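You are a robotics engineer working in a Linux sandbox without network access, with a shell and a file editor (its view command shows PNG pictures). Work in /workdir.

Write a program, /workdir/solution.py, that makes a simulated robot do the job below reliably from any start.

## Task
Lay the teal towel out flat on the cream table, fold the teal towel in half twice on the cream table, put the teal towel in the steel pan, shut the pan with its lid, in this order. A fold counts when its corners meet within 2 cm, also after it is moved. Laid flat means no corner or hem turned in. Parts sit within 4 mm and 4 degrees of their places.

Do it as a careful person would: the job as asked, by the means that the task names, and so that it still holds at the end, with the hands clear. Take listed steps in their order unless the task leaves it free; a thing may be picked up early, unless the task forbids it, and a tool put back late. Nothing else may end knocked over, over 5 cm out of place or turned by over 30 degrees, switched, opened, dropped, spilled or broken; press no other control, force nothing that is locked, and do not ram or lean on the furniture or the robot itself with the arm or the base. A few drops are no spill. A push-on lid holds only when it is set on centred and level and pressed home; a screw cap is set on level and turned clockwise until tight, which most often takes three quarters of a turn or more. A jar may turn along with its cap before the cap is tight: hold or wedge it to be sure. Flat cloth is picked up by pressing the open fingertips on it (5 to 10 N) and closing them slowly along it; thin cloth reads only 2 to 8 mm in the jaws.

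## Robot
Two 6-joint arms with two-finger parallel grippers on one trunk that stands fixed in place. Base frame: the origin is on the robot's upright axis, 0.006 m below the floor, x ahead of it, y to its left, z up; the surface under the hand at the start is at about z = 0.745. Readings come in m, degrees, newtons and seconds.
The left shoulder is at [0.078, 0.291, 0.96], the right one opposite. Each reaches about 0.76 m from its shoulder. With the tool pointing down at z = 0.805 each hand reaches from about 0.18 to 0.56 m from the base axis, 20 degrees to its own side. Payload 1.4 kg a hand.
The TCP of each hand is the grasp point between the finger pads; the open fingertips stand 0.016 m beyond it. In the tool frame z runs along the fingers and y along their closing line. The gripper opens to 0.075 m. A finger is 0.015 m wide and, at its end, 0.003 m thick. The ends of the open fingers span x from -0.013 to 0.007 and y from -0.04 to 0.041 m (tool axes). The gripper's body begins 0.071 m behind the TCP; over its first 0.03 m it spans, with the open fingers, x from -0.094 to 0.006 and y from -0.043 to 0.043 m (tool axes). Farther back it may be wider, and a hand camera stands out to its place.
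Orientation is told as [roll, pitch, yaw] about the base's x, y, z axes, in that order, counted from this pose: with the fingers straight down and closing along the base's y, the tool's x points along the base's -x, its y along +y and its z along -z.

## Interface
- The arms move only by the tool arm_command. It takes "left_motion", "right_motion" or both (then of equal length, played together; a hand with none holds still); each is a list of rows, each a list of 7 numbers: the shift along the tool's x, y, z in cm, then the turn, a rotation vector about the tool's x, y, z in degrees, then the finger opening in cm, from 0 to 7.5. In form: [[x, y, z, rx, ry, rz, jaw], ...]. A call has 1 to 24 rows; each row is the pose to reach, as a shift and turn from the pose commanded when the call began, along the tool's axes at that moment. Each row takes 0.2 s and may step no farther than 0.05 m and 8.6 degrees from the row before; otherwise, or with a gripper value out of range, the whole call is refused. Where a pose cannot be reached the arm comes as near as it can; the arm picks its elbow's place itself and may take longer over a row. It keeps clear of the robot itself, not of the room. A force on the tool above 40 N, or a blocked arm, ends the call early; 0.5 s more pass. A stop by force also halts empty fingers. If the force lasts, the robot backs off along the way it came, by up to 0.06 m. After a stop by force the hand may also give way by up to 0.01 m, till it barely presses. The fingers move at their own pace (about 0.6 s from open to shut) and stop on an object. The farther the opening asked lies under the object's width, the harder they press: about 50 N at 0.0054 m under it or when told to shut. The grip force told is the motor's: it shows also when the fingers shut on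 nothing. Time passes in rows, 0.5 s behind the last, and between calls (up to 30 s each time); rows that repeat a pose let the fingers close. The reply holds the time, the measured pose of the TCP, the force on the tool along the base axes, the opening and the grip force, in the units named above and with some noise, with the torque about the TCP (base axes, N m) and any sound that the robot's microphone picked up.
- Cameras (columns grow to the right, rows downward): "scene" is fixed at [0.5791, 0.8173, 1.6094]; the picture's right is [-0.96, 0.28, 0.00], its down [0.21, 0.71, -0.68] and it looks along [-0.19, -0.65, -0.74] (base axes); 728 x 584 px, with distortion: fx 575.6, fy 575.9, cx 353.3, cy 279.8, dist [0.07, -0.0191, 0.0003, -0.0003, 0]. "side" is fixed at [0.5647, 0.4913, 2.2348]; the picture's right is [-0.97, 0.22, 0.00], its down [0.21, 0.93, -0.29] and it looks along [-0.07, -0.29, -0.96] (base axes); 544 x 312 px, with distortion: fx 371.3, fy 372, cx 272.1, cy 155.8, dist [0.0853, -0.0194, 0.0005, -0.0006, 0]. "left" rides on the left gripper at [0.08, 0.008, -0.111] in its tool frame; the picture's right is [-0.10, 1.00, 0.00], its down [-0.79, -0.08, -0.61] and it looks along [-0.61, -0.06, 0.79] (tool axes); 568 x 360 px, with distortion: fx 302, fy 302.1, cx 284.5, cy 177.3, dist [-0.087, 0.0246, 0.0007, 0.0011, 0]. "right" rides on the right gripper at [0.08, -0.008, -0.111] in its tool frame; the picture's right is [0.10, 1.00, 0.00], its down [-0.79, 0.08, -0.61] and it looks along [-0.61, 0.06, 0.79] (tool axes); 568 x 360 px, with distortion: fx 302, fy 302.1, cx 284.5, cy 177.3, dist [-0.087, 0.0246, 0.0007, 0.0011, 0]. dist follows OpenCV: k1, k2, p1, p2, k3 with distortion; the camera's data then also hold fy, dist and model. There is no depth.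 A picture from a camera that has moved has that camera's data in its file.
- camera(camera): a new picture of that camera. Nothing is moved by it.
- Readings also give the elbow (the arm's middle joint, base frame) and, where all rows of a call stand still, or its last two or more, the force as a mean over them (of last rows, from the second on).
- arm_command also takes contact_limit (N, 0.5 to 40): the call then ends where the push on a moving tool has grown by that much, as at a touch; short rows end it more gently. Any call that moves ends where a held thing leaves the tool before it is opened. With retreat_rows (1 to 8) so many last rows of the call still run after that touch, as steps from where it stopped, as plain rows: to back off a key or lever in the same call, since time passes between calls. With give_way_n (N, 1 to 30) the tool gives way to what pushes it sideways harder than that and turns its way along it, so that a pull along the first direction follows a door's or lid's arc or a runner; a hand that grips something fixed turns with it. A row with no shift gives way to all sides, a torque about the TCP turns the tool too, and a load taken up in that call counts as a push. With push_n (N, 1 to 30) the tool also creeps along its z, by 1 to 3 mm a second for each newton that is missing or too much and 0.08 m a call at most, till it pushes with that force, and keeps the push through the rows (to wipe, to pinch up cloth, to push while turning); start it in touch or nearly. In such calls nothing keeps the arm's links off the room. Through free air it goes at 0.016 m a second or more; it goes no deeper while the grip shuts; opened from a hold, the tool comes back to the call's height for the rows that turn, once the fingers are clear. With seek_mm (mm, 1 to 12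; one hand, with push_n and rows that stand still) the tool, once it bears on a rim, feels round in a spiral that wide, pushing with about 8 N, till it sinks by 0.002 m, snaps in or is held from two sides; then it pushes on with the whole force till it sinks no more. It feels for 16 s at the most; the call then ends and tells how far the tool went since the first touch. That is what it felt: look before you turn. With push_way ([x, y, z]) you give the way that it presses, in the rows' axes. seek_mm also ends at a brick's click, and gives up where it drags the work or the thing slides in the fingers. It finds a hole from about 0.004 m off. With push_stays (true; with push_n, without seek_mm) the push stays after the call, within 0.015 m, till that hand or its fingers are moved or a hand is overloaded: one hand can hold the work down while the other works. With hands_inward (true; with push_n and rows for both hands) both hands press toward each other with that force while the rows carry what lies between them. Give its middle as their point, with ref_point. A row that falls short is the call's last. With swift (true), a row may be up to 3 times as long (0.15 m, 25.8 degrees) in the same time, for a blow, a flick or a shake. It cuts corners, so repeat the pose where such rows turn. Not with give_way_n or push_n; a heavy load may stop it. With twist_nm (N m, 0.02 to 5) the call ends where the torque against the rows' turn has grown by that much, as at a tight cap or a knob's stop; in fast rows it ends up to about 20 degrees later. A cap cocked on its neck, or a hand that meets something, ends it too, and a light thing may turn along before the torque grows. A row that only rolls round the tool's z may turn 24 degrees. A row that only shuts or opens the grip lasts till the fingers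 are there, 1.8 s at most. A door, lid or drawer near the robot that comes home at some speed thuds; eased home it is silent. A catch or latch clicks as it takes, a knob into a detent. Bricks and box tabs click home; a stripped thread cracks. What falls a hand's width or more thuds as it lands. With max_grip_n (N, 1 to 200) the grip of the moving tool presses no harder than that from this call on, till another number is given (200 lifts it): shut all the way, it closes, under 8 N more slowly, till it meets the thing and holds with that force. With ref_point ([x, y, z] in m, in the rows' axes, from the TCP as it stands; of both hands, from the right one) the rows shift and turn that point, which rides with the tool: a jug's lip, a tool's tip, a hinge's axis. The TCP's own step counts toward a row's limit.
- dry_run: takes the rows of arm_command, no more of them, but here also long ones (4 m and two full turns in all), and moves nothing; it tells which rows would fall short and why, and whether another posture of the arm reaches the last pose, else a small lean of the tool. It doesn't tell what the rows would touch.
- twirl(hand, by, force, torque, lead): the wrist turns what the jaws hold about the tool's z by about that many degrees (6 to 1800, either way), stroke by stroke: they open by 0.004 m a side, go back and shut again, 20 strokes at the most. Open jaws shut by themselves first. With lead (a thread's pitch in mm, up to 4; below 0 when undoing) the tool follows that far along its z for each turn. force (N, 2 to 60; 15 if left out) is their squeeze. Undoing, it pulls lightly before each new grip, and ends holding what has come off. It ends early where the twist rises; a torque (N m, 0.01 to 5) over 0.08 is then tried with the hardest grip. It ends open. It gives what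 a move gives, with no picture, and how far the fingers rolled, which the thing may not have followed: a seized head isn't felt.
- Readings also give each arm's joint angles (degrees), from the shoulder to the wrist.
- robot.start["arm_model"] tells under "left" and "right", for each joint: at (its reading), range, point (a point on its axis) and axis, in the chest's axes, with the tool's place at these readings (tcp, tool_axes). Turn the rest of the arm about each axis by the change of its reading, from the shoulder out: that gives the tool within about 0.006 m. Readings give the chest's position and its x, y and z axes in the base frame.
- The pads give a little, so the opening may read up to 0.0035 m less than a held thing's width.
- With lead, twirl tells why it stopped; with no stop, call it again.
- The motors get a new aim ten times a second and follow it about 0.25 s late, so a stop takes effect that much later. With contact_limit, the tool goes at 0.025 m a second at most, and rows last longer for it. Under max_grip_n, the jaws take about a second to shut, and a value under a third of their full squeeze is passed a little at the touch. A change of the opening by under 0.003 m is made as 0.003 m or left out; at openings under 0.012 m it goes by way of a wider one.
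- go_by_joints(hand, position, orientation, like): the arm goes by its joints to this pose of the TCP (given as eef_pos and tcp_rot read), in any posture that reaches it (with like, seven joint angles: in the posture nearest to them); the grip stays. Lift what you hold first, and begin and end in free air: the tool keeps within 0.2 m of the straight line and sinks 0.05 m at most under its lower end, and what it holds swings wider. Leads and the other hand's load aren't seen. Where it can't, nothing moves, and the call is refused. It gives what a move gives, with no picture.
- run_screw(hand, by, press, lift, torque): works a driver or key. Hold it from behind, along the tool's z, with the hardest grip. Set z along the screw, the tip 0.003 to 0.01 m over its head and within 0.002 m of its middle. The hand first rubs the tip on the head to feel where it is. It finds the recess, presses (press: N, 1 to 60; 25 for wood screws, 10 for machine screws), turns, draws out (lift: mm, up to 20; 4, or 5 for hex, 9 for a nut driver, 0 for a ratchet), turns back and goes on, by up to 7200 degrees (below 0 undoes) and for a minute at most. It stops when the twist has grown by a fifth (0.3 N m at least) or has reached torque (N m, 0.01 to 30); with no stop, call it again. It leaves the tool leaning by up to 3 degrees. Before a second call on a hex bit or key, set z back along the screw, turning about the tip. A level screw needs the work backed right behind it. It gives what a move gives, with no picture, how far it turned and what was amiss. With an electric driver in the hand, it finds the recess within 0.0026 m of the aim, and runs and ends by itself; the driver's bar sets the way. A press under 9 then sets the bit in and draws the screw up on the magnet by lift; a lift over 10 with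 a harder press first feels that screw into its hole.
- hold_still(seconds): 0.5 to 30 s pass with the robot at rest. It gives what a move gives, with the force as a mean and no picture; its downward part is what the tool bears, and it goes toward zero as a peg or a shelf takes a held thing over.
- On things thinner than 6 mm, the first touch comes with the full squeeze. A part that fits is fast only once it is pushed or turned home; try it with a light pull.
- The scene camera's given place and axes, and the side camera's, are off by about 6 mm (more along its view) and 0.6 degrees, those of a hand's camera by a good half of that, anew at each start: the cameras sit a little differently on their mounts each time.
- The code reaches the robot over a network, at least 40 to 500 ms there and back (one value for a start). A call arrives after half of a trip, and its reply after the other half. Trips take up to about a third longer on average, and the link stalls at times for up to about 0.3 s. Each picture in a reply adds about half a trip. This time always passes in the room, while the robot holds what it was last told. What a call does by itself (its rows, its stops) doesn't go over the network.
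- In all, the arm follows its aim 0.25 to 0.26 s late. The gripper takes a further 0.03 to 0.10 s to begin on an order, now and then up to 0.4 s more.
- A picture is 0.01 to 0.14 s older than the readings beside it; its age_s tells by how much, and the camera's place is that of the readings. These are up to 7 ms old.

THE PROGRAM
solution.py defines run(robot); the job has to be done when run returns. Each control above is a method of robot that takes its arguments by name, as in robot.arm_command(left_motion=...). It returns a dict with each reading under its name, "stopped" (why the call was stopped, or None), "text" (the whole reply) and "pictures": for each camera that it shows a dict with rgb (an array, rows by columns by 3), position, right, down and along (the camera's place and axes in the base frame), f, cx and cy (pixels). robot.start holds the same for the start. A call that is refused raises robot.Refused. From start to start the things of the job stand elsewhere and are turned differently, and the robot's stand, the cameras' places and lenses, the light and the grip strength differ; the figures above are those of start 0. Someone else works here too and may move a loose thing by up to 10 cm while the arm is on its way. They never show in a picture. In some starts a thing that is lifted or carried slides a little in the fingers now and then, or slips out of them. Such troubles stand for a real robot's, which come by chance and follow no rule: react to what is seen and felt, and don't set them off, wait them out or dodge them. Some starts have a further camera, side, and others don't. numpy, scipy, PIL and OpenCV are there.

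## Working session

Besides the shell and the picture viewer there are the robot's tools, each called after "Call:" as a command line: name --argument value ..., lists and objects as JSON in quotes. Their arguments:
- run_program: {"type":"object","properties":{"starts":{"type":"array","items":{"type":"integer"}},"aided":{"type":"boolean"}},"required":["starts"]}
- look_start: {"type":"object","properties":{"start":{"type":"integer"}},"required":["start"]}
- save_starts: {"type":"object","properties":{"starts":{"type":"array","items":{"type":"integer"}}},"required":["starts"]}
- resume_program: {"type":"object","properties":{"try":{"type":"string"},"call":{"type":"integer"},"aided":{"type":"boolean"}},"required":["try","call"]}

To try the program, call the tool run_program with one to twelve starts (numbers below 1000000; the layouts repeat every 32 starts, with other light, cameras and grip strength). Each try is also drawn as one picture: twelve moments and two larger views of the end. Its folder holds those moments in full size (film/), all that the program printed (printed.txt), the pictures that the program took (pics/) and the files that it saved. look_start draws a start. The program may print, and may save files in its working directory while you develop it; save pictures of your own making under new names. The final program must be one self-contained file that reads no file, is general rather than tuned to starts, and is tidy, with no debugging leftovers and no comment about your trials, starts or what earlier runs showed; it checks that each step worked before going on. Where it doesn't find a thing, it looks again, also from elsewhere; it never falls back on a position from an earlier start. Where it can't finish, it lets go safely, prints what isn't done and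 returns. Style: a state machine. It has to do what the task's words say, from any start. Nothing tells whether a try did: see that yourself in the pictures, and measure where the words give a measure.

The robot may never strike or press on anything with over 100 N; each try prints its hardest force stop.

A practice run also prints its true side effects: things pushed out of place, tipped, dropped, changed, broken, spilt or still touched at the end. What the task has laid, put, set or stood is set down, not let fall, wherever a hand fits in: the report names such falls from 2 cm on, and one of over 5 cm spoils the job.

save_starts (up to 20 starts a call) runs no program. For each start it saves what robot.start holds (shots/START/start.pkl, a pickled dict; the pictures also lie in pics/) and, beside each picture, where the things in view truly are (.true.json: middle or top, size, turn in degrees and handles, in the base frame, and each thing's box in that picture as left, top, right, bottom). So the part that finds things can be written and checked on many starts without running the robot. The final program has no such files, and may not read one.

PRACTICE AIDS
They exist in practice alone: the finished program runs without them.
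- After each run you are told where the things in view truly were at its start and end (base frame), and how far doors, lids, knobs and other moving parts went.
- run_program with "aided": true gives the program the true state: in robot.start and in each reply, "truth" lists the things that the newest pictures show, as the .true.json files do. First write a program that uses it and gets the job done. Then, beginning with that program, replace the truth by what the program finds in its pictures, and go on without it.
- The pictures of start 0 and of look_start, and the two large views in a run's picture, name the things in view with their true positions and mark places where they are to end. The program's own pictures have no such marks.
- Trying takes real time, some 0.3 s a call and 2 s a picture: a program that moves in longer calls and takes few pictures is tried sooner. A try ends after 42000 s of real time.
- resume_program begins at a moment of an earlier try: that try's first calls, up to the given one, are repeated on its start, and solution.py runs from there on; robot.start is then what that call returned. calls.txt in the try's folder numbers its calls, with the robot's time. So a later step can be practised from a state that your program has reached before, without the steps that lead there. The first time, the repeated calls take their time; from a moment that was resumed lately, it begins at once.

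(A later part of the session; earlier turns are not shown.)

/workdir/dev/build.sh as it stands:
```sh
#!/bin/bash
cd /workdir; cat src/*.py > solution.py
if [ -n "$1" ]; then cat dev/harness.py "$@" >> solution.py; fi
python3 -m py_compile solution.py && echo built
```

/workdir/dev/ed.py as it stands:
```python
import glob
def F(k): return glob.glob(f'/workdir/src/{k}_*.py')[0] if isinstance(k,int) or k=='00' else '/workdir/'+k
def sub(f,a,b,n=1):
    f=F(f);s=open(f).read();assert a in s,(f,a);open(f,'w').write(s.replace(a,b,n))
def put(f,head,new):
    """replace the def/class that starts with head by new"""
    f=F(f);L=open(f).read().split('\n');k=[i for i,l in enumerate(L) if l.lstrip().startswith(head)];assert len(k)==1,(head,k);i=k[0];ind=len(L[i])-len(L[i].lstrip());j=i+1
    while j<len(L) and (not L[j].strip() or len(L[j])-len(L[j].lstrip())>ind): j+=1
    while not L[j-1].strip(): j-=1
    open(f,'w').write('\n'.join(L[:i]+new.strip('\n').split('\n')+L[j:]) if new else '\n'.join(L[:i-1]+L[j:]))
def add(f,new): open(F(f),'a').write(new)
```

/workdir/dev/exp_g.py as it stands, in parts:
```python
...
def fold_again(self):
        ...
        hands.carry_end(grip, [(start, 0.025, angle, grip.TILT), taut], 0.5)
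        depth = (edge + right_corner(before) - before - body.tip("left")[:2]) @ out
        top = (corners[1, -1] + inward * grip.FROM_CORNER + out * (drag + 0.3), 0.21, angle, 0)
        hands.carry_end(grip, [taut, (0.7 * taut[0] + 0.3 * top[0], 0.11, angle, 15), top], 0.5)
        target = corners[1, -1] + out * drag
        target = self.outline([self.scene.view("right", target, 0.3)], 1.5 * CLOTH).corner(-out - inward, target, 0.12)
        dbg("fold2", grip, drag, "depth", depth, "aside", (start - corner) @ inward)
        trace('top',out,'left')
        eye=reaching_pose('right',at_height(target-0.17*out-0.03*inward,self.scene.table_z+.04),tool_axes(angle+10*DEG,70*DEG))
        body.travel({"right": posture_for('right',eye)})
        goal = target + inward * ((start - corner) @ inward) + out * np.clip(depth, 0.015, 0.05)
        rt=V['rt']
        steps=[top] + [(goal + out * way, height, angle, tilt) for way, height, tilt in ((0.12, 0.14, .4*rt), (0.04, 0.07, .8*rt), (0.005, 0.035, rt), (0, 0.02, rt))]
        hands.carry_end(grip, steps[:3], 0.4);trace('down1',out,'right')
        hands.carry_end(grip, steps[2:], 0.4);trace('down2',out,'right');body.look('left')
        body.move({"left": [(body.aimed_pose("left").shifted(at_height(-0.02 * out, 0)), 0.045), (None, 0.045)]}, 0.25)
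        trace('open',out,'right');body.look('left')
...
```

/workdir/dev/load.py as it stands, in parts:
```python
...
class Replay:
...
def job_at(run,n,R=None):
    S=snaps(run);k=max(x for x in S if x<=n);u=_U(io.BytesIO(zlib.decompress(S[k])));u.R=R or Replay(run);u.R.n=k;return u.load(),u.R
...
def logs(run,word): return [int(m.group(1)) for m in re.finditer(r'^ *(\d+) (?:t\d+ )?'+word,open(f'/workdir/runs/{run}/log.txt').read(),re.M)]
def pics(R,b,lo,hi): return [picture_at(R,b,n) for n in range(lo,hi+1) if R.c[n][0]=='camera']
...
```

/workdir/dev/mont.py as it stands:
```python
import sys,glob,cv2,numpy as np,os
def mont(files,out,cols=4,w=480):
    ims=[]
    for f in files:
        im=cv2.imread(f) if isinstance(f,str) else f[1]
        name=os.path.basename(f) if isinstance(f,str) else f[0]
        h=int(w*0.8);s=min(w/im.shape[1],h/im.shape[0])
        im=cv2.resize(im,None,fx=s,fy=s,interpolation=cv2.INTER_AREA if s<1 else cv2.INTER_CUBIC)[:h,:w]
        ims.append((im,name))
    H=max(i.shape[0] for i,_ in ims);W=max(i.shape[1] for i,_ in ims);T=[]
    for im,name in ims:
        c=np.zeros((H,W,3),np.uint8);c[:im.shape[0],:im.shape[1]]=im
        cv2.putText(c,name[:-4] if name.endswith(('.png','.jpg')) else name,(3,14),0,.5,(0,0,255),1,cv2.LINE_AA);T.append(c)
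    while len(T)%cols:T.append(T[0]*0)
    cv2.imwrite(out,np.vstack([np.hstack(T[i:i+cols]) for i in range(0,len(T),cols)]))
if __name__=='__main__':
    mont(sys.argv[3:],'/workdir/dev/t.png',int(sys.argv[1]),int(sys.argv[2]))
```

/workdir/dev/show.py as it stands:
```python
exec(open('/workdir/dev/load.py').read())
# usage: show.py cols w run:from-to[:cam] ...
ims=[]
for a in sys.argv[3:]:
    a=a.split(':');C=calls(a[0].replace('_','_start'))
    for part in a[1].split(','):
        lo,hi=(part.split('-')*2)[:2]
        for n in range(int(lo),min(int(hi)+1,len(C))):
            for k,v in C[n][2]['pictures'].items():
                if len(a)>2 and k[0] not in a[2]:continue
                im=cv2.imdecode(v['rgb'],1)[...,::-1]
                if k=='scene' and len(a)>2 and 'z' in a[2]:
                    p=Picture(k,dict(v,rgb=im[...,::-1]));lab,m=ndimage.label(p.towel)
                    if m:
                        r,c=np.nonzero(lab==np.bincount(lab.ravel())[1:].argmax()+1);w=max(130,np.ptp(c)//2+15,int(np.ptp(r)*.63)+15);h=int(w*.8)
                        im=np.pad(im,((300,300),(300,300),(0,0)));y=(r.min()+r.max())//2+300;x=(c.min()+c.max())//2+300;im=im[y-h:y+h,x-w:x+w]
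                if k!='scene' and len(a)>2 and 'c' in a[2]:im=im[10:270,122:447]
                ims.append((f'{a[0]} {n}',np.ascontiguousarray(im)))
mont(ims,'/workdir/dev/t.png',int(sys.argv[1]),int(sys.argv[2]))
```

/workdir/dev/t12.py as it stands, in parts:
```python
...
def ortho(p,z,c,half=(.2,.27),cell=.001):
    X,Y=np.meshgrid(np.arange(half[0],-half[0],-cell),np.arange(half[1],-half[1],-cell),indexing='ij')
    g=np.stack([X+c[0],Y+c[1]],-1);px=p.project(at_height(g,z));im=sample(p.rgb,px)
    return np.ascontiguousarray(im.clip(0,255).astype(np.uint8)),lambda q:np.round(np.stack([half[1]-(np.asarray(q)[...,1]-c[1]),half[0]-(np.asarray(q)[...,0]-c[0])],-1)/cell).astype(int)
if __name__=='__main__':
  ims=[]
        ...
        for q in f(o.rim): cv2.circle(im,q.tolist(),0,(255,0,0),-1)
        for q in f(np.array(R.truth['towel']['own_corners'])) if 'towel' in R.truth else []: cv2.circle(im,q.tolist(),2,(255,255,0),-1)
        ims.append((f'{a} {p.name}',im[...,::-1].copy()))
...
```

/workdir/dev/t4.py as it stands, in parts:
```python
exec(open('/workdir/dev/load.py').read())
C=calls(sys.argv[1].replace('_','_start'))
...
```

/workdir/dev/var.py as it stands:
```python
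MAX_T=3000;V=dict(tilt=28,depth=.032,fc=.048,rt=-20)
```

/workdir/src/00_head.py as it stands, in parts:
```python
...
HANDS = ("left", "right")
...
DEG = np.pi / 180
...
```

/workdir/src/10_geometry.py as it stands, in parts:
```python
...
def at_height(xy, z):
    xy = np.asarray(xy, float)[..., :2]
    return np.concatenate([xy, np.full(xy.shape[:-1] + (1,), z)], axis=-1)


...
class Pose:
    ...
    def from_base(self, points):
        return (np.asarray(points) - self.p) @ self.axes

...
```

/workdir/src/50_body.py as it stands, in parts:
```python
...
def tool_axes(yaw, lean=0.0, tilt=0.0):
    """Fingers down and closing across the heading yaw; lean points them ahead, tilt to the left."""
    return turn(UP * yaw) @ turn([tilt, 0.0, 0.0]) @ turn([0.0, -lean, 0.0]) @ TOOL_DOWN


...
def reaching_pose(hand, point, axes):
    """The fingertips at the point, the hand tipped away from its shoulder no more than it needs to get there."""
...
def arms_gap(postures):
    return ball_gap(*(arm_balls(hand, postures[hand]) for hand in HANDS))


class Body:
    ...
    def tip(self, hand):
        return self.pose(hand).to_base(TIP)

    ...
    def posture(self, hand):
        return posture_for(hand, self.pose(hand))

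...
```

Call:
resume_program --try "036_start31" --call 212 --aided true

```text
start 31: the program ran to its end; ended at 3052 s after 1314 calls; force stops 0; side effects: face towel is still touched; picture: runs/037_start31/film.png
truly, at the start (base frame, m): teal towel middle [0.463, -0.028, 0.762], its own corners [[0.561, 0.025, 0.745], [0.481, -0.107, 0.751], [0.488, -0.05, 0.802], [0.362, 0.075, 0.742]], 27% lying open; cream table top [0.491, -0.037, 0.739], turned -93.0 degrees; steel pan top [0.441, -0.39, 0.743], turned 159.0 degrees; steel pan middle [0.441, -0.39, 0.769], turned 159.0 degrees; clear pan lid middle [0.499, 0.315, 0.759], turned 145.0 degrees
truly, at the end (base frame, m): teal towel middle [0.461, 0.075, 0.746], its own corners [[0.357, 0.316, 0.742], [0.361, -0.098, 0.742], [0.589, -0.151, 0.783], [0.614, 0.265, 0.743]], 85% lying open; cream table top [0.491, -0.037, 0.739], turned -93.0 degrees; steel pan top [0.534, -0.374, 0.743], turned 147.0 degrees; steel pan middle [0.534, -0.374, 0.769], turned 147.0 degrees; clear pan lid middle [0.458, 0.465, 0.759], turned 93.0 degrees
```

```bash
cd /workdir; d=$(ls -d runs/* | tail -1); echo $d; sed -E 's/, /,/g' $d/log.txt; python dev/show.py 4 400 037_31:13-60:lr
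```

```text
runs/037_start31
1 t427 FOLD_AGAIN 
     4 start o74.7 L2 [9,-3,6] L3 [7,-447,9] L4-L3 [-6,2,-6] tip-L3 [-32,72,234] L1 [421,-158,2]
     15 grip o4.0 L2 [9,-3,6] L3 [4,-422,42] L4-L3 [-6,-1,-14] tip-L3 [-40,8,-14] L1 [421,-158,2]
     21 fold2 EndGrip(hand='left',lean=np.float64(0.0)) 0.255 depth 0.0122 aside 0.0436
     22 top o4.0 L2 [8,-3,6] L3 [-13,-313,227] L4-L3 [-5,-11,-11] tip-L3 [-39,-9,-18] L1 [423,76,2]
   FAILED at 27 travel:964 < fold_again:2058
FOLD_AGAIN: a hand didn't reach its place
27 t472 RECOVER [4.0]
32 t486 INSPECT 
     34 locate scene True 0.73 moved 47 pan err [-4,0,1] -0.3
     38 shape [355,261] yaw -1 area 0.054 size [151,385] w [119,145] l [368,356] ang [131,143,96,108] rag 14 | gaps [9,3,4] [-11,36,12] at [[432,80,6],[401,337,25]]
38 t501 GRAB 
     51 held ('l',2,93)
51 t526 TAKE_TAIL [4.5]
     57 hang [0.4836,0.4174] [1.0199999809265137,1.0199999809265137] [-0.033,0.0339,0.424]
     74 held ('l',1,99) ('r',0,33)
74 t576 STRETCH [4.0,7.0]
     80 span 0.4108
80 t586 HAND_OVER [4.0,6.7]
84 t594 TAKE_TAIL [6.5]
     89 hang [0.4492,0.5067] [1.0199999809265137,1.0199999809265137] [0.0452,-0.0542,0.433]
     105 held ('l',1,37) ('r',3,42)
105 t637 STRETCH [3.7,6.3]
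     117 span 0.4967
117 t654 TAKE_FLAP [3.5,6.0]
     121 contrast [0.2196,0.0166]
     136 held ('l',2,42) ('r',3,38)
136 t686 LAY_OUT [3.0,6.3]
     140 span 0.3558
145 t708 INSPECT 
     151 shape [423,57] yaw 4 area 0.125 size [306,445] w [290,290] l [430,441] ang [96,101,90,108] rag 19 | open 0.96 [[580,-155,2],[550,290,5],[258,258,2],[288,-170,3]]
151 t722 TAKE_HEM 
     170 held ('l',2,41) ('r',3,37)
170 t756 LAY_OUT [2.5,4.0]
     177 span 0.3996
181 t780 INSPECT 
     183 locate scene True 0.70 moved 1 pan err [-4,0,1] -0.4
     187 shape [428,61] yaw 3 area 0.130 size [302,449] w [291,292] l [440,440] ang [97,105,97,105] rag 8 | open 1.0 [[585,-154,2],[563,289,5],[269,274,4],[290,-167,2]]
187 t794 FOLD_ONCE 
     198 miss left [126,122] true [124,120] w 295 spot 1 tip [3,4]
     210 miss right [127,124] true [123,124] w 300 spot -1 tip [3,0]
218 t853 INSPECT 
     224 shape [351,60] yaw 1 area 0.067 size [158,455] w [145,150] l [449,443] ang [105,106,90,97] rag 61 | gaps [8,0,7] [8,1,6] at [[421,286,11],[428,-160,8]]
224 t868 GRAB 
     246 held ('l',1,40)
246 t915 TAKE_TAIL [4.3]
     252 hang [0.4139,0.5178] [1.0199999809265137,1.0199999809265137] [0.0277,0.0798,0.45]
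     268 held ('l',1,45) ('r',3,38)
268 t963 STRETCH [3.7,3.7]
     281 span 0.5134
281 t982 TAKE_FLAP [3.7,3.7]
     285 contrast [0.0763,0.0161]
     300 held ('l',2,41) ('r',3,36)
300 t1012 LAY_OUT [2.5,3.7]
     306 span 0.3849
310 t1035 INSPECT 
     316 shape [429,70] yaw 0 area 0.131 size [303,446] w [292,290] l [440,439] ang [101,107,109,106] rag 7 | open 1.0 [[579,-150,2],[573,293,3],[279,290,8],[287,-154,2]]
316 t1050 FOLD_ONCE 
     327 miss left [129,123] true [124,121] w 297 spot 0 tip [1,5]
     339 miss right [126,125] true [122,125] w 298 spot -1 tip [2,0]
347 t1108 INSPECT 
     353 shape [349,58] yaw 1 area 0.067 size [158,455] w [147,151] l [448,442] ang [100,111,88,103] rag 8 | gaps [10,-1,5] [10,0,5] at [[420,285,7],[427,-160,7]]
353 t1123 FOLD_AGAIN 
     356 start o75.0 L2 [10,1,7] L3 [12,446,7] L4-L3 [-10,0,-5] tip-L3 [-37,-377,235] L1 [410,286,2]
     367 grip o4.3 L2 [15,3,28] L3 [18,427,7] L4-L3 [-10,0,-5] tip-L3 [-48,-413,19] L1 [405,267,23]
     373 fold2 EndGrip(hand='left',lean=np.float64(0.0)) 0.255 depth 0.0154 aside 0.0445
     374 top o4.0 L2 [15,10,214] L3 [33,333,7] L4-L3 [-10,1,-5] tip-L3 [-62,-321,201] L1 [397,408,205]
   FAILED at 379 travel:964 < fold_again:2058
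FOLD_AGAIN: a hand didn't reach its place
379 t1166 RECOVER [4.0]
384 t1180 INSPECT 
     386 locate scene True 0.86 moved 48 pan err [-3,0,1] -0.3
     390 shape [351,269] yaw 1 area 0.055 size [153,411] w [95,148] l [386,360] ang [105,170,93,103] rag 26 | gaps [15,-24,5] [10,1,5] at [[423,372,67],[433,75,7]]
390 t1195 GRAB 
   FAILED at 391 grip_pose:1199 < pinch_tip:1305 < grab:1667
GRAB: a part of the towel is out of reach
391 t1200 RECOVER 
395 t1210 CLEAR_SITE 
     397 site [420,70] 0 lid gap 49
397 t1215 INSPECT 
     403 shape [351,269] yaw 1 area 0.055 size [155,411] w [94,150] l [389,359] ang [104,170,85,101] rag 25 | gaps [15,-24,5] [10,1,5] at [[423,372,67],[433,75,7]]
403 t1228 GRAB 
     414 held ('l',3,103)
414 t1251 TAKE_TAIL [4.3]
     420 hang [0.5398,0.4464] [1.0199999809265137,1.0199999809265137] [-0.0047,0.0161,0.4465]
     438 held ('l',0,116) ('r',2,55)
438 t1302 STRETCH [3.7,8.0]
     442 span 0.3875
442 t1310 HAND_OVER [3.5,8.0]
446 t1318 TAKE_TAIL [7.7]
     451 hang [0.2791,0.363] [1.0199999809265137,1.0199999809265137] [-0.0361,0.0093,0.3566]
   STOP 465 row 3 (left hand): the held thing left the tool
     475 held ('l',0,47) ('r',2,61)
475 t1376 STRETCH [2.7,7.7]
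     480 span 0.4024
480 t1386 HAND_OVER [2.5,7.5]
484 t1394 TAKE_TAIL [2.5]
     489 hang [0.4717,0.4261] [1.0199999809265137,1.0199999809265137] [-0.0064,-0.0085,0.4397]
     507 held ('l',3,84) ('r',1,13)
507 t1442 STRETCH [2.5,8.0]
     514 span 0.4226
514 t1454 HAND_OVER [2.5,8.0]
518 t1462 TAKE_TAIL [7.7]
     523 hang [0.4081,0.4091] [1.0199999809265137,1.0199999809265137] [-0.003,-0.0162,0.3938]
     538 held ('l',0,26) ('r',2,48)
538 t1505 STRETCH [2.5,7.7]
     545 span 0.4247
545 t1517 HAND_OVER [2.5,7.7]
549 t1526 TAKE_TAIL [2.5]
     554 hang [0.3734,0.4657] [1.0199999809265137,1.0199999809265137] [-0.0449,0.0098,0.4683]
     569 held ('l',0,106) ('r',2,37)
569 t1567 STRETCH [2.5,4.5]
     576 span 0.4264
576 t1579 HAND_OVER [2.5,4.0]
580 t1588 TAKE_TAIL [4.0]
     585 hang [0.5387,0.3489] [1.0199999809265137,1.0199999809265137] [-0.0326,-0.0686,0.3963]
     601 held ('l',0,24) ('r',2,82)
601 t1631 STRETCH [5.0,4.0]
     612 span 0.4823
612 t1647 TAKE_FLAP [5.0,4.0]
     616 contrast [0.0199,0.0511]
     630 held ('l',0,31) ('r',1,34)
630 t1677 LAY_OUT [5.0,4.0]
     636 span 0.3777
641 t1701 INSPECT 
     647 shape [418,69] yaw -1 area 0.126 size [302,451] w [272,284] l [444,437] ang [111,99,94,106] rag 23 | open 0.97 [[271,294,10],[268,-148,11],[552,-157,4],[527,279,2]]
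647 t1714 SMOOTH 
651 t1728 INSPECT 
     657 shape [431,70] yaw -2 area 0.129 size [302,453] w [276,295] l [449,443] ang [101,102,91,104] rag 7 | open 1.0 [[296,298,10],[279,-148,10],[575,-157,4],[556,286,2]]
657 t1742 TAKE_HEM 
     678 held ('l',0,23) ('r',1,38)
678 t1776 LAY_OUT [5.0,3.7]
     684 span 0.3808
689 t1800 INSPECT 
     695 shape [420,73] yaw -0 area 0.121 size [298,449] w [255,291] l [443,434] ang [108,103,103,105] rag 9 | open 0.93 [[273,296,12],[274,-148,8],[566,-150,2],[508,283,2]]
695 t1814 SMOOTH 
699 t1828 INSPECT 
     705 shape [443,72] yaw 0 area 0.121 size [298,452] w [258,293] l [445,440] ang [111,100,93,104] rag 12 | open 0.93 [[300,297,12],[301,-149,7],[596,-149,2],[536,290,2]]
705 t1842 TAKE_HEM 
     726 held ('l',0,27) ('r',1,33)
726 t1879 LAY_OUT [5.0,3.7]
     732 span 0.3796
737 t1903 INSPECT 
     743 shape [416,72] yaw 0 area 0.130 size [300,448] w [292,293] l [445,438] ang [102,98,95,104] rag 6 | open 1.0 [[272,295,14],[269,-148,9],[563,-144,2],[565,298,2]]
743 t1917 FOLD_ONCE 
     754 miss left [128,122] true [120,122] w 298 spot -2 tip [1,4]
     766 miss right [131,122] true [118,123] w 301 spot -3 tip [5,0]
774 t1981 INSPECT 
     780 shape [340,68] yaw 0 area 0.067 size [155,456] w [131,150] l [446,441] ang [107,130,90,108] rag 60 | gaps [14,-1,2] [9,-1,3] at [[403,-149,2],[398,296,2]]
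780 t1996 GRAB 
     801 held ('l',3,41)
801 t2036 TAKE_TAIL [4.5]
     807 hang [0.3182,0.4975] [1.0199999809265137,1.0199999809265137] [0.0148,0.0692,0.4499]
   STOP 821 row 3 (right hand): the held thing left the tool
     833 held ('l',3,45) ('r',1,41)
833 t2108 HAND_OVER [4.0,4.0]
837 t2117 TAKE_TAIL [3.5]
   STOP 838 row 4 (right hand): the held thing left the tool
   FAILED at 838 guide:1266 < carry:1254 < take_tail:1679
TAKE_TAIL: something slipped out of the fingers
838 t2119 RECOVER [0.0]
842 t2128 CLEAR_SITE 
     844 site [420,70] 0 lid gap 49
844 t2131 INSPECT 
     850 shape [364,89] yaw -14 area 0.042 size [182,346] w [16,104] l [331,335] ang [109,86,73,114] rag 86 | open 0.34 [[405,109,2],[240,-33,2],[280,-25,2],[385,264,6]]
850 t2145 GRAB 
     861 held ('l',3,40)
861 t2165 TAKE_TAIL [4.5]
     867 hang [0.5027,0.3985] [1.0199999809265137,1.0199999809265137] [-0.0439,0.0673,0.4671]
     884 held ('l',3,52) ('r',1,35)
884 t2216 STRETCH [3.5,4.0]
     896 span 0.4965
896 t2234 TAKE_FLAP [3.5,4.0]
     900 contrast [0.0752,0.0148]
     913 held ('l',0,42) ('r',1,33)
913 t2263 LAY_OUT [3.5,4.0]
     919 span 0.3863
924 t2287 INSPECT 
     930 shape [418,71] yaw 0 area 0.130 size [304,446] w [290,293] l [443,438] ang [101,100,95,108] rag 8 | open 1.0 [[269,292,6],[276,-151,6],[570,-150,2],[562,294,2]]
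930 t2301 FOLD_ONCE 
     941 miss left [127,123] true [122,122] w 293 spot 1 tip [3,4]
     953 miss right [129,125] true [121,126] w 300 spot -2 tip [2,-1]
961 t2359 INSPECT 
     967 shape [340,68] yaw 0 area 0.067 size [157,456] w [146,150] l [447,442] ang [103,109,91,100] rag 66 | gaps [10,1,5] [9,-2,3] at [[407,-151,2],[401,297,2]]
967 t2374 GRAB 
     988 held ('l',3,42)
988 t2415 TAKE_TAIL [4.3]
     994 hang [0.4153,0.5067] [1.0199999809265137,1.0199999809265137] [0.0323,0.0564,0.452]
     1010 held ('l',3,44) ('r',1,40)
1010 t2466 STRETCH [4.0,3.7]
     1023 span 0.5113
1023 t2485 TAKE_FLAP [4.3,3.7]
   FAILED at 1027 corner:610 < take_flap:1720
TAKE_FLAP: the towel isn't where it was expected
1027 t2489 RECOVER [4.3,3.7]
1032 t2501 CLEAR_SITE 
     1034 site [420,70] 0 lid gap 49
1034 t2505 INSPECT 
     1040 shape [492,60] yaw -1 area 0.074 size [236,524] w [273,270] l [206,521] ang [73,112,94,64] rag 59 | open 0.58 [[373,173,2],[597,-188,29],[391,-22,2],[610,328,18]]
1040 t2518 GRAB 
     1052 held ('l',0,42)
1052 t2541 TAKE_TAIL [3.5]
     1058 hang [0.4704,0.476] [1.0199999809265137,1.0199999809265137] [-0.054,-0.0009,0.4815]
     1092 held ('l',0,42) ('r',1,95)
1092 t2626 STRETCH [3.2,3.7]
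     1098 span 0.4097
1098 t2637 HAND_OVER [3.2,3.7]
1102 t2645 TAKE_TAIL [3.7]
     1107 hang [0.4348,0.4098] [1.0199999809265137,1.0199999809265137] [0.0312,-0.0627,0.3633]
     1123 held ('l',0,55) ('r',2,121)
1123 t2688 STRETCH [4.3,3.5]
     1127 span 0.3864
1127 t2695 HAND_OVER [4.3,3.7]
1131 t2704 TAKE_TAIL [4.0]
     1136 hang [0.3858,0.423] [1.0199999809265137,1.0199999809265137] [-0.0639,0.0481,0.4265]
     1151 held ('l',0,56) ('r',2,39)
1151 t2748 STRETCH [4.0,7.3]
     1162 span 0.4824
1162 t2764 TAKE_FLAP [4.0,7.0]
     1166 contrast [0.0216,0.184]
   STOP 1177 row 3 (right hand): the held thing left the tool
     1188 held ('l',0,54) ('r',1,45)
1188 t2808 LAY_OUT [4.0,4.5]
     1194 span 0.3761
1199 t2832 INSPECT 
     1205 shape [400,64] yaw 0 area 0.123 size [301,450] w [289,258] l [443,439] ang [106,110,99,99] rag 15 | open 0.96 [[248,282,2],[276,-157,14],[516,-151,2],[540,285,14]]
1205 t2846 SMOOTH 
1209 t2860 INSPECT 
     1215 shape [421,62] yaw 1 area 0.126 size [297,454] w [292,271] l [447,443] ang [106,108,97,106] rag 11 | open 0.98 [[270,279,2],[298,-163,14],[551,-155,2],[563,289,15]]
1215 t2874 TAKE_HEM 
     1246 held ('l',0,40) ('r',1,39)
1246 t2925 LAY_OUT [5.0,2.7]
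     1253 span 0.3972
   STOP 1255 row 24 (right hand): the held thing left the tool
   FAILED at 1255 guide:1266 < carry:1254 < lay_out:1750
LAY_OUT: something slipped out of the fingers
1255 t2945 RECOVER [2.5,0.0]
1260 t2954 CLEAR_SITE 
     1262 site [420,70] 0 lid gap 49
1262 t2957 INSPECT 
     1268 shape [441,67] yaw -4 area 0.120 size [294,458] w [288,245] l [429,443] ang [102,95,118,101] rag 16 | open 0.94 [[312,304,2],[339,-101,2],[566,-170,2],[598,276,12]]
1268 t2970 TAKE_HEM 
     1314 held ('l',3,40) ('r',2,48)
1314 stop at lay_out
real 5726 cpu 42
```

View /workdir/dev/t.png

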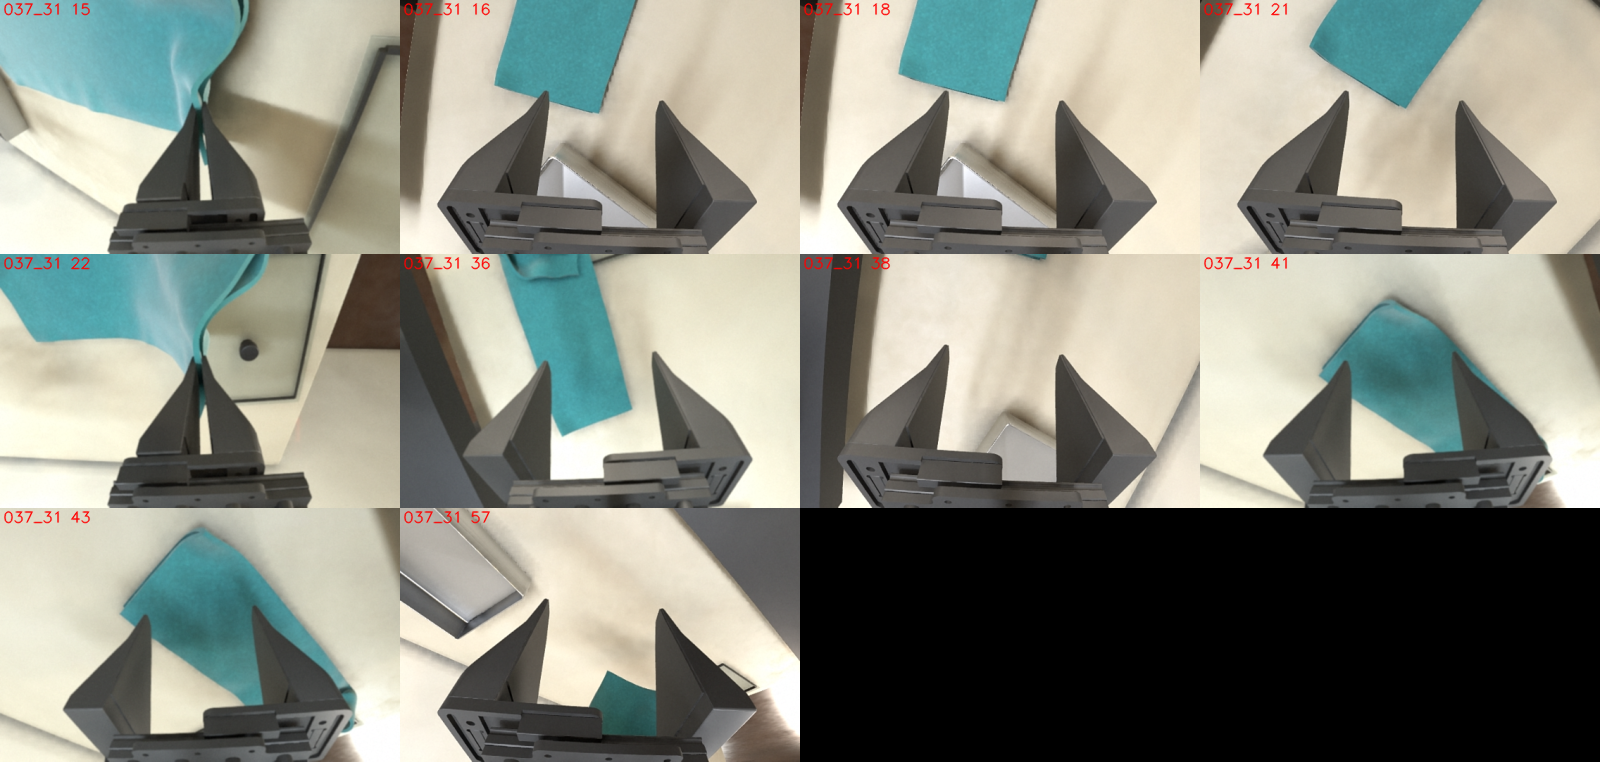

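```bash
cd /workdir; python - <<'E'
exec(open('dev/ed.py').read())
sub('dev/exp_g.py',"eye=reaching_pose('right',at_height(target-0.17*out-0.03*inward,self.scene.table_z+.04),tool_axes(angle+10*DEG,70*DEG))","eye=reaching_pose('right',at_height(target-0.17*out-0.03*inward,self.scene.table_z+.06),tool_axes(angle-10*DEG,25*DEG))")
E
echo "MAX_T=600;STOP_AT=('recover',);V=dict(tilt=28,depth=.032,fc=.048,rt=-20)" > dev/var.py; dev/build.sh dev/var.py dev/snap.py dev/job.py dev/exp_g.py
```

```text
built
```

Call:
resume_program --try "036_start31" --call 212 --aided true

```text
start 31: the program ran to its end; ended at 479 s after 32 calls; force stops 0; side effects: face towel is still touched; picture: runs/038_start31/film.png
truly, at the start (base frame, m): teal towel middle [0.463, -0.028, 0.762], its own corners [[0.561, 0.025, 0.745], [0.481, -0.107, 0.751], [0.488, -0.05, 0.802], [0.362, 0.075, 0.742]], 27% lying open; cream table top [0.491, -0.037, 0.739], turned -93.0 degrees; steel pan top [0.441, -0.39, 0.743], turned 159.0 degrees; steel pan middle [0.441, -0.39, 0.769], turned 159.0 degrees; clear pan lid middle [0.499, 0.315, 0.759], turned 145.0 degrees
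truly, at the end (base frame, m): teal towel middle [0.361, 0.182, 0.752], its own corners [[0.435, 0.079, 0.758], [0.432, 0.075, 0.746], [0.423, 0.073, 0.742], [0.428, 0.089, 0.767]], 26% lying open; cream table top [0.491, -0.037, 0.739], turned -93.0 degrees; steel pan top [0.441, -0.39, 0.743], turned 159.0 degrees; steel pan middle [0.441, -0.39, 0.769], turned 159.0 degrees; clear pan lid middle [0.458, 0.465, 0.759], turned 93.0 degrees
```

```bash
cd /workdir; d=$(ls -d runs/* | tail -1); echo $d; sed -E 's/, /,/g' $d/log.txt | head -20; python dev/show.py 4 400 038_31:23-60:lr
```

```text
runs/038_start31
1 t427 FOLD_AGAIN 
     4 start o74.7 L2 [9,-3,6] L3 [7,-447,9] L4-L3 [-6,2,-6] tip-L3 [-32,72,234] L1 [421,-158,2]
     15 grip o4.0 L2 [9,-3,6] L3 [8,-421,34] L4-L3 [-7,0,-11] tip-L3 [-41,10,-10] L1 [421,-158,2]
     21 fold2 EndGrip(hand='left',lean=np.float64(0.0)) 0.255 depth 0.0126 aside 0.0406
     22 top o4.0 L2 [9,-3,6] L3 [-13,-319,224] L4-L3 [-6,-12,-11] tip-L3 [-39,-9,-17] L1 [423,72,2]
     25 down1 o4.0 L2 [9,-3,6] L3 [10,-54,79] L4-L3 [-7,-8,-6] tip-L3 [-43,-10,-10] L1 [423,72,2]
     27 down2 o4.3 L2 [8,-2,6] L3 [12,-16,30] L4-L3 [-7,-8,-1] tip-L3 [-44,-11,-6] L1 [423,71,2]
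     30 open o22.2 L2 [9,-2,6] L3 [12,-6,18] L4-L3 [-7,-10,9] tip-L3 [-45,-18,2] L1 [423,73,2]
   FAILED at 32 guide:1268 < carry_end:1259 < fold_again:2067
FOLD_AGAIN: an arm was held up
32 stop at recover
real 112 cpu 1
```

View /workdir/dev/t.png

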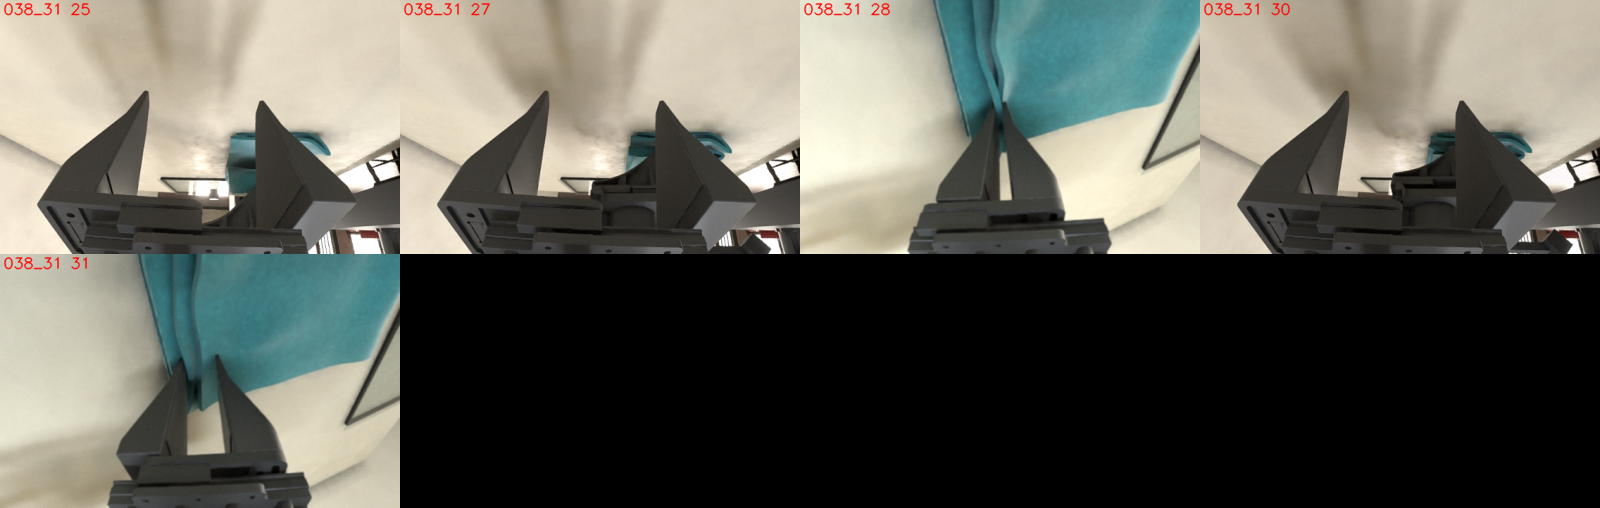

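```bash
cd /workdir; cat > dev/t13.py <<'E'
exec(open('/workdir/dev/t12.py').read().split("if __name__")[0])
# ortho scene views at take_flap
ims=[]
for a in sys.argv[3:]:
    run,end=a.split(':');run=run.replace('_','_start');lo=max(n for n in logs(run,'TAKE_FLAP') if n<int(end))
    job,R=job_at(run,lo);P=pics(R,job.body,lo+1,lo+5)[:3];p=P[2];z=job.scene.table_z
    im,f=ortho(p,z,job.site.p[:2]-[.03,0],(.27,.34),.0015)
    for q in f(np.array(R.truth['towel']['own_corners'])): cv2.circle(im,q.tolist(),3,(255,255,0),-1)
    for h in HANDS: cv2.circle(im,f(job.body.tip(h)).tolist(),3,(255,0,0),-1)
    print(a,'site',job.site.p[:2].round(2),(job.site.from_base(np.array(R.truth['towel']['own_corners']))*1000).round().astype(int).tolist())
    ims.append((f'{a}',im[...,::-1].copy()))
mont(ims,'/workdir/dev/t.png',int(sys.argv[1]),int(sys.argv[2]))
E
python dev/t13.py 4 390 036_0:143 036_0:275 036_10:158 036_10:222 036_12:367 036_17:264 037_31:1027 036_0:357 036_23:296 036_23:400 036_20:150 036_31:147
```

```text
036_0:143 site [0.42 0.16] [[-48, 92, 5], [116, -272, 28], [-42, -95, 2], [134, 283, 52]]
036_0:275 site [0.42 0.16] [[115, -278, 49], [-4, 116, 2], [123, 284, 54], [-47, -69, 4]]
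036_10:158 site [0.46 0.1 ] [[-31, 143, 7], [87, -231, 3], [-76, -93, 10], [134, 287, 15]]
036_10:222 site [0.46 0.1 ] [[129, 273, 61], [-91, -79, 7], [39, -293, 21], [-46, 87, 4]]
036_12:367 site [0.42 0.11] [[-50, 113, 3], [121, -271, 42], [-43, -78, 3], [131, 274, 20]]
036_17:264 site [0.42 0.12] [[137, 274, 62], [-52, -92, 16], [104, -277, 51], [-64, 103, 4]]
037_31:1027 site [0.42 0.07] [[-47, 104, 2], [140, -237, 8], [-29, -92, 2], [119, 274, 58]]
036_0:357 site [0.42 0.16] [[-56, -84, 8], [142, 283, 56], [-43, 104, 2], [126, -276, 51]]
036_23:296 site [0.42 0.02] [[134, -290, 55], [-35, 93, 2], [119, 274, 53], [-56, -97, 2]]
036_23:400 site [0.42 0.02] [[137, -266, 43], [-36, 72, 2], [139, 260, 53], [-46, -97, 2]]
036_20:150 site [0.42 0.19] [[136, 289, 51], [-21, -95, 23], [110, -267, 79], [-45, 95, 5]]
036_31:147 site [0.43 0.06] [[-16, 111, 2], [129, -281, 42], [-26, -107, 2], [124, 284, 22]]
```

View /workdir/dev/t.png

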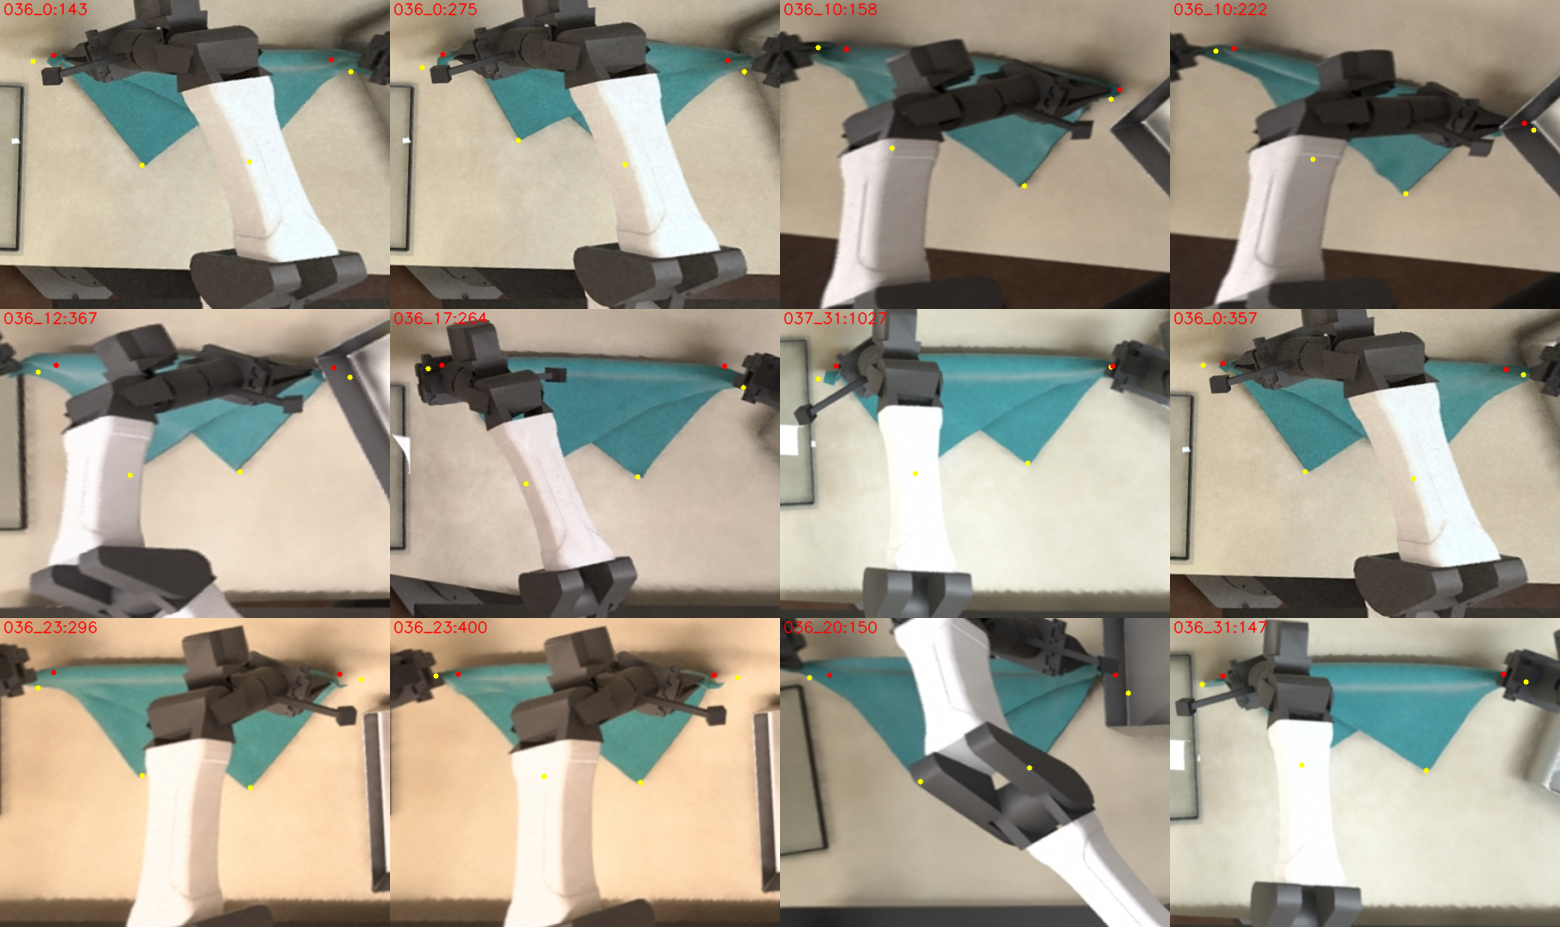

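```bash
cd /workdir; cat dev/t4.py; grep -h FAILED runs/036_start{0,5,7,10,23}/log.txt | cut -c1-140; cat > dev/t14.py <<'E'
exec(open('/workdir/dev/load.py').read())
for a in sys.argv[1:]:
    run,ns=a.split(':');run=run.replace('_','_start');R=Replay(run)
    for n in map(int,ns.split(',')):
        job,_=job_at(run,n,R);k=n
        while R.c[k][0]=='camera':k-=1
        r=R.c[k][2];job.body.readings=r
        t=[l for l in r['text'].split('\n') if not re.match(r'(t|left_\w+|right_\w+|chest|left_joint|right_joint)[ :]',l)]
        print(run,n,job.state.name,' '.join(t)[:230]);print('   ',*[(h[0],job.body.tip(h).round(3).tolist(),(job.body.posture(h)/DEG).round().astype(int).tolist()) for h in HANDS],'gap %.3f'%arms_gap({h:job.body.posture(h) for h in HANDS}))
E
python dev/t14.py 036_0:143,275 036_5:289 036_7:194 036_10:158,302,363,402 036_17:283,285
```

```text
exec(open('/workdir/dev/load.py').read())
C=calls(sys.argv[1].replace('_','_start'))
for n in range(int(sys.argv[2]),int(sys.argv[3])+1):
    name,kw,r=C[n]
    for h in HANDS:
        if h+'_motion' in kw: print(n,r['t'],h[0],len(kw[h+'_motion']),np.round(kw[h+'_motion'][-1],1).tolist(),r[h+'_eef_pos'],r[h+'_joint angles'],r[h+'_opening'],r[h+'_gripper_force'],r['stopped'] or '',[(k,r[k]) for k in r if k not in C[0][2] and 'mean' not in k and 'allow' not in k] or '')
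   FAILED at 143 sink:936 < press:1214 < pinch_tip:1308 < take_flap:1730
   FAILED at 275 grip_pose:1199 < pinch_tip:1308 < take_flap:1730
   FAILED at 270 guide:1266 < carry:1254 < lay_out:1745
   FAILED at 289 sink:936 < press:1214 < pinch_tip:1308 < grab:1667
   FAILED at 194 travel:964 < smooth:1336 < smooth:1759
   FAILED at 210 travel:964 < smooth:1336 < smooth:1759
   FAILED at 226 travel:964 < smooth:1336 < smooth:1759
   FAILED at 158 travel:964 < hover:1204 < pinch_tip:1305 < take_flap:1730
   FAILED at 222 corner:610 < take_flap:1720
   FAILED at 259 guide:1266 < carry:1254 < take_tail:1679
   FAILED at 302 travel:964 < hover:1204 < pinch_tip:1305 < take_tail:1689
   FAILED at 363 sink:936 < press:1214 < pinch_tip:1308 < take_tail:1689
   FAILED at 402 travel:964 < hover:1204 < pinch_tip:1305 < take_tail:1689
   FAILED at 443 travel:964 < hover:1204 < pinch_tip:1305 < take_tail:1689
   FAILED at 483 travel:964 < hover:1204 < pinch_tip:1305 < take_tail:1689
   FAILED at 85 corner:610 < tip:617 < pinch_tip:1305 < take_tail:1689
   FAILED at 401 guide:1266 < carry:1254 < lay_out:1745
   FAILED at 470 pinch_tip:1311 < take_tail:1689
036_start0 143 RECOVER right hand out of reach, approached as far as the arm can: row 6 (row 6: the arm can't take that pose from this posture; short by 0.003 m and 6.0 degrees) right joints allow a turn about the tool's z of: [0.0, 0.0]
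    ('l', [0.563, 0.41, 0.79], [8, 68, 38, 73, -1, 78]) ('r', [0.443, 0.104, 0.825], [55, 78, 14, 80, -15, -80]) gap 0.079
036_start0 275 RECOVER right joints allow a turn about the tool's z of: [60.0, -30.0]
    ('l', [0.567, 0.411, 0.788], [8, 71, 33, 75, 0, 78]) ('r', [0.459, 0.156, 0.839], [56, 64, 43, 45, -33, 47]) gap 0.065
036_start5 289 RECOVER right hand out of reach, approached as far as the arm can: row 1 (row 1: joint 6 at its end (1 is at the shoulder); short by 0.002 m and 4.0 degrees) right joints allow a turn about the tool's z of: [0.0, -70.0]
    ('l', [0.278, 0.339, 1.004], [10, -8, 102, 79, 0, 0]) ('r', [0.622, -0.146, 0.829], [5, 61, 52, 53, 23, 117]) gap 0.484
036_start7 194 RECOVER left joints allow a turn about the tool's z of: [120.0, -120.0]
    ('l', [0.51, 0.158, 0.771], [-18, 70, 40, 72, 0, 0]) ('r', [0.358, -0.135, 0.996], [11, 7, 97, 72, 23, 91]) gap 0.243
036_start10 158 RECOVER right joints allow a turn about the tool's z of: [90.0, -140.0]
    ('l', [0.615, 0.326, 0.78], [-1, 69, 40, 60, 0, 74]) ('r', [0.449, -0.054, 0.796], [32, 63, 46, 72, -4, 26]) gap 0.202
036_start10 302 RECOVER right joints allow a turn about the tool's z of: [0.0, -70.0]
    ('l', [0.452, 0.295, 0.868], [-5, 33, 84, 61, -1, 45]) ('r', [0.384, -0.023, 0.764], [44, 69, 45, 78, 0, -39]) gap 0.079
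036_start10 363 RECOVER right hand out of reach, approached as far as the arm can: row 7 (row 7: joint 4 at its end (1 is at the shoulder); short by 0.002 m and 3.0 degrees) right joints allow a turn about the tool's z of: [50.0, 0.0]
    ('l', [0.444, 0.301, 1.049], [-5, 17, 66, 80, 1, 45]) ('r', [0.443, 0.04, 0.802], [33, 67, 40, 71, 13, 68]) gap 0.209
036_start10 402 RECOVER right joints allow a turn about the tool's z of: [10.0, -50.0]
    ('l', [0.453, 0.295, 0.871], [-5, 32, 84, 61, 0, 45]) ('r', [0.421, -0.004, 0.793], [42, 65, 45, 76, 4, -62]) gap 0.083
036_start17 283 RECOVER right hand out of reach, approached as far as the arm can: row 3 (row 3: joint 6 at its end (1 is at the shoulder); short by 0.003 m and 7.0 degrees) right joints allow a turn about the tool's z of: [70.0, 0.0]
    ('l', [0.275, 0.334, 1.004], [9, -8, 102, 80, 0, -1]) ('r', [0.551, -0.101, 0.828], [26, 58, 49, 70, 0, -120]) gap 0.351
036_start17 285 RECOVER left joints allow a turn about the tool's z of: [130.0, -120.0]
    ('l', [0.276, 0.333, 1.023], [9, -7, 97, 84, 0, -1]) ('r', [0.551, -0.101, 0.828], [26, 58, 49, 70, 0, -120]) gap 0.351
```

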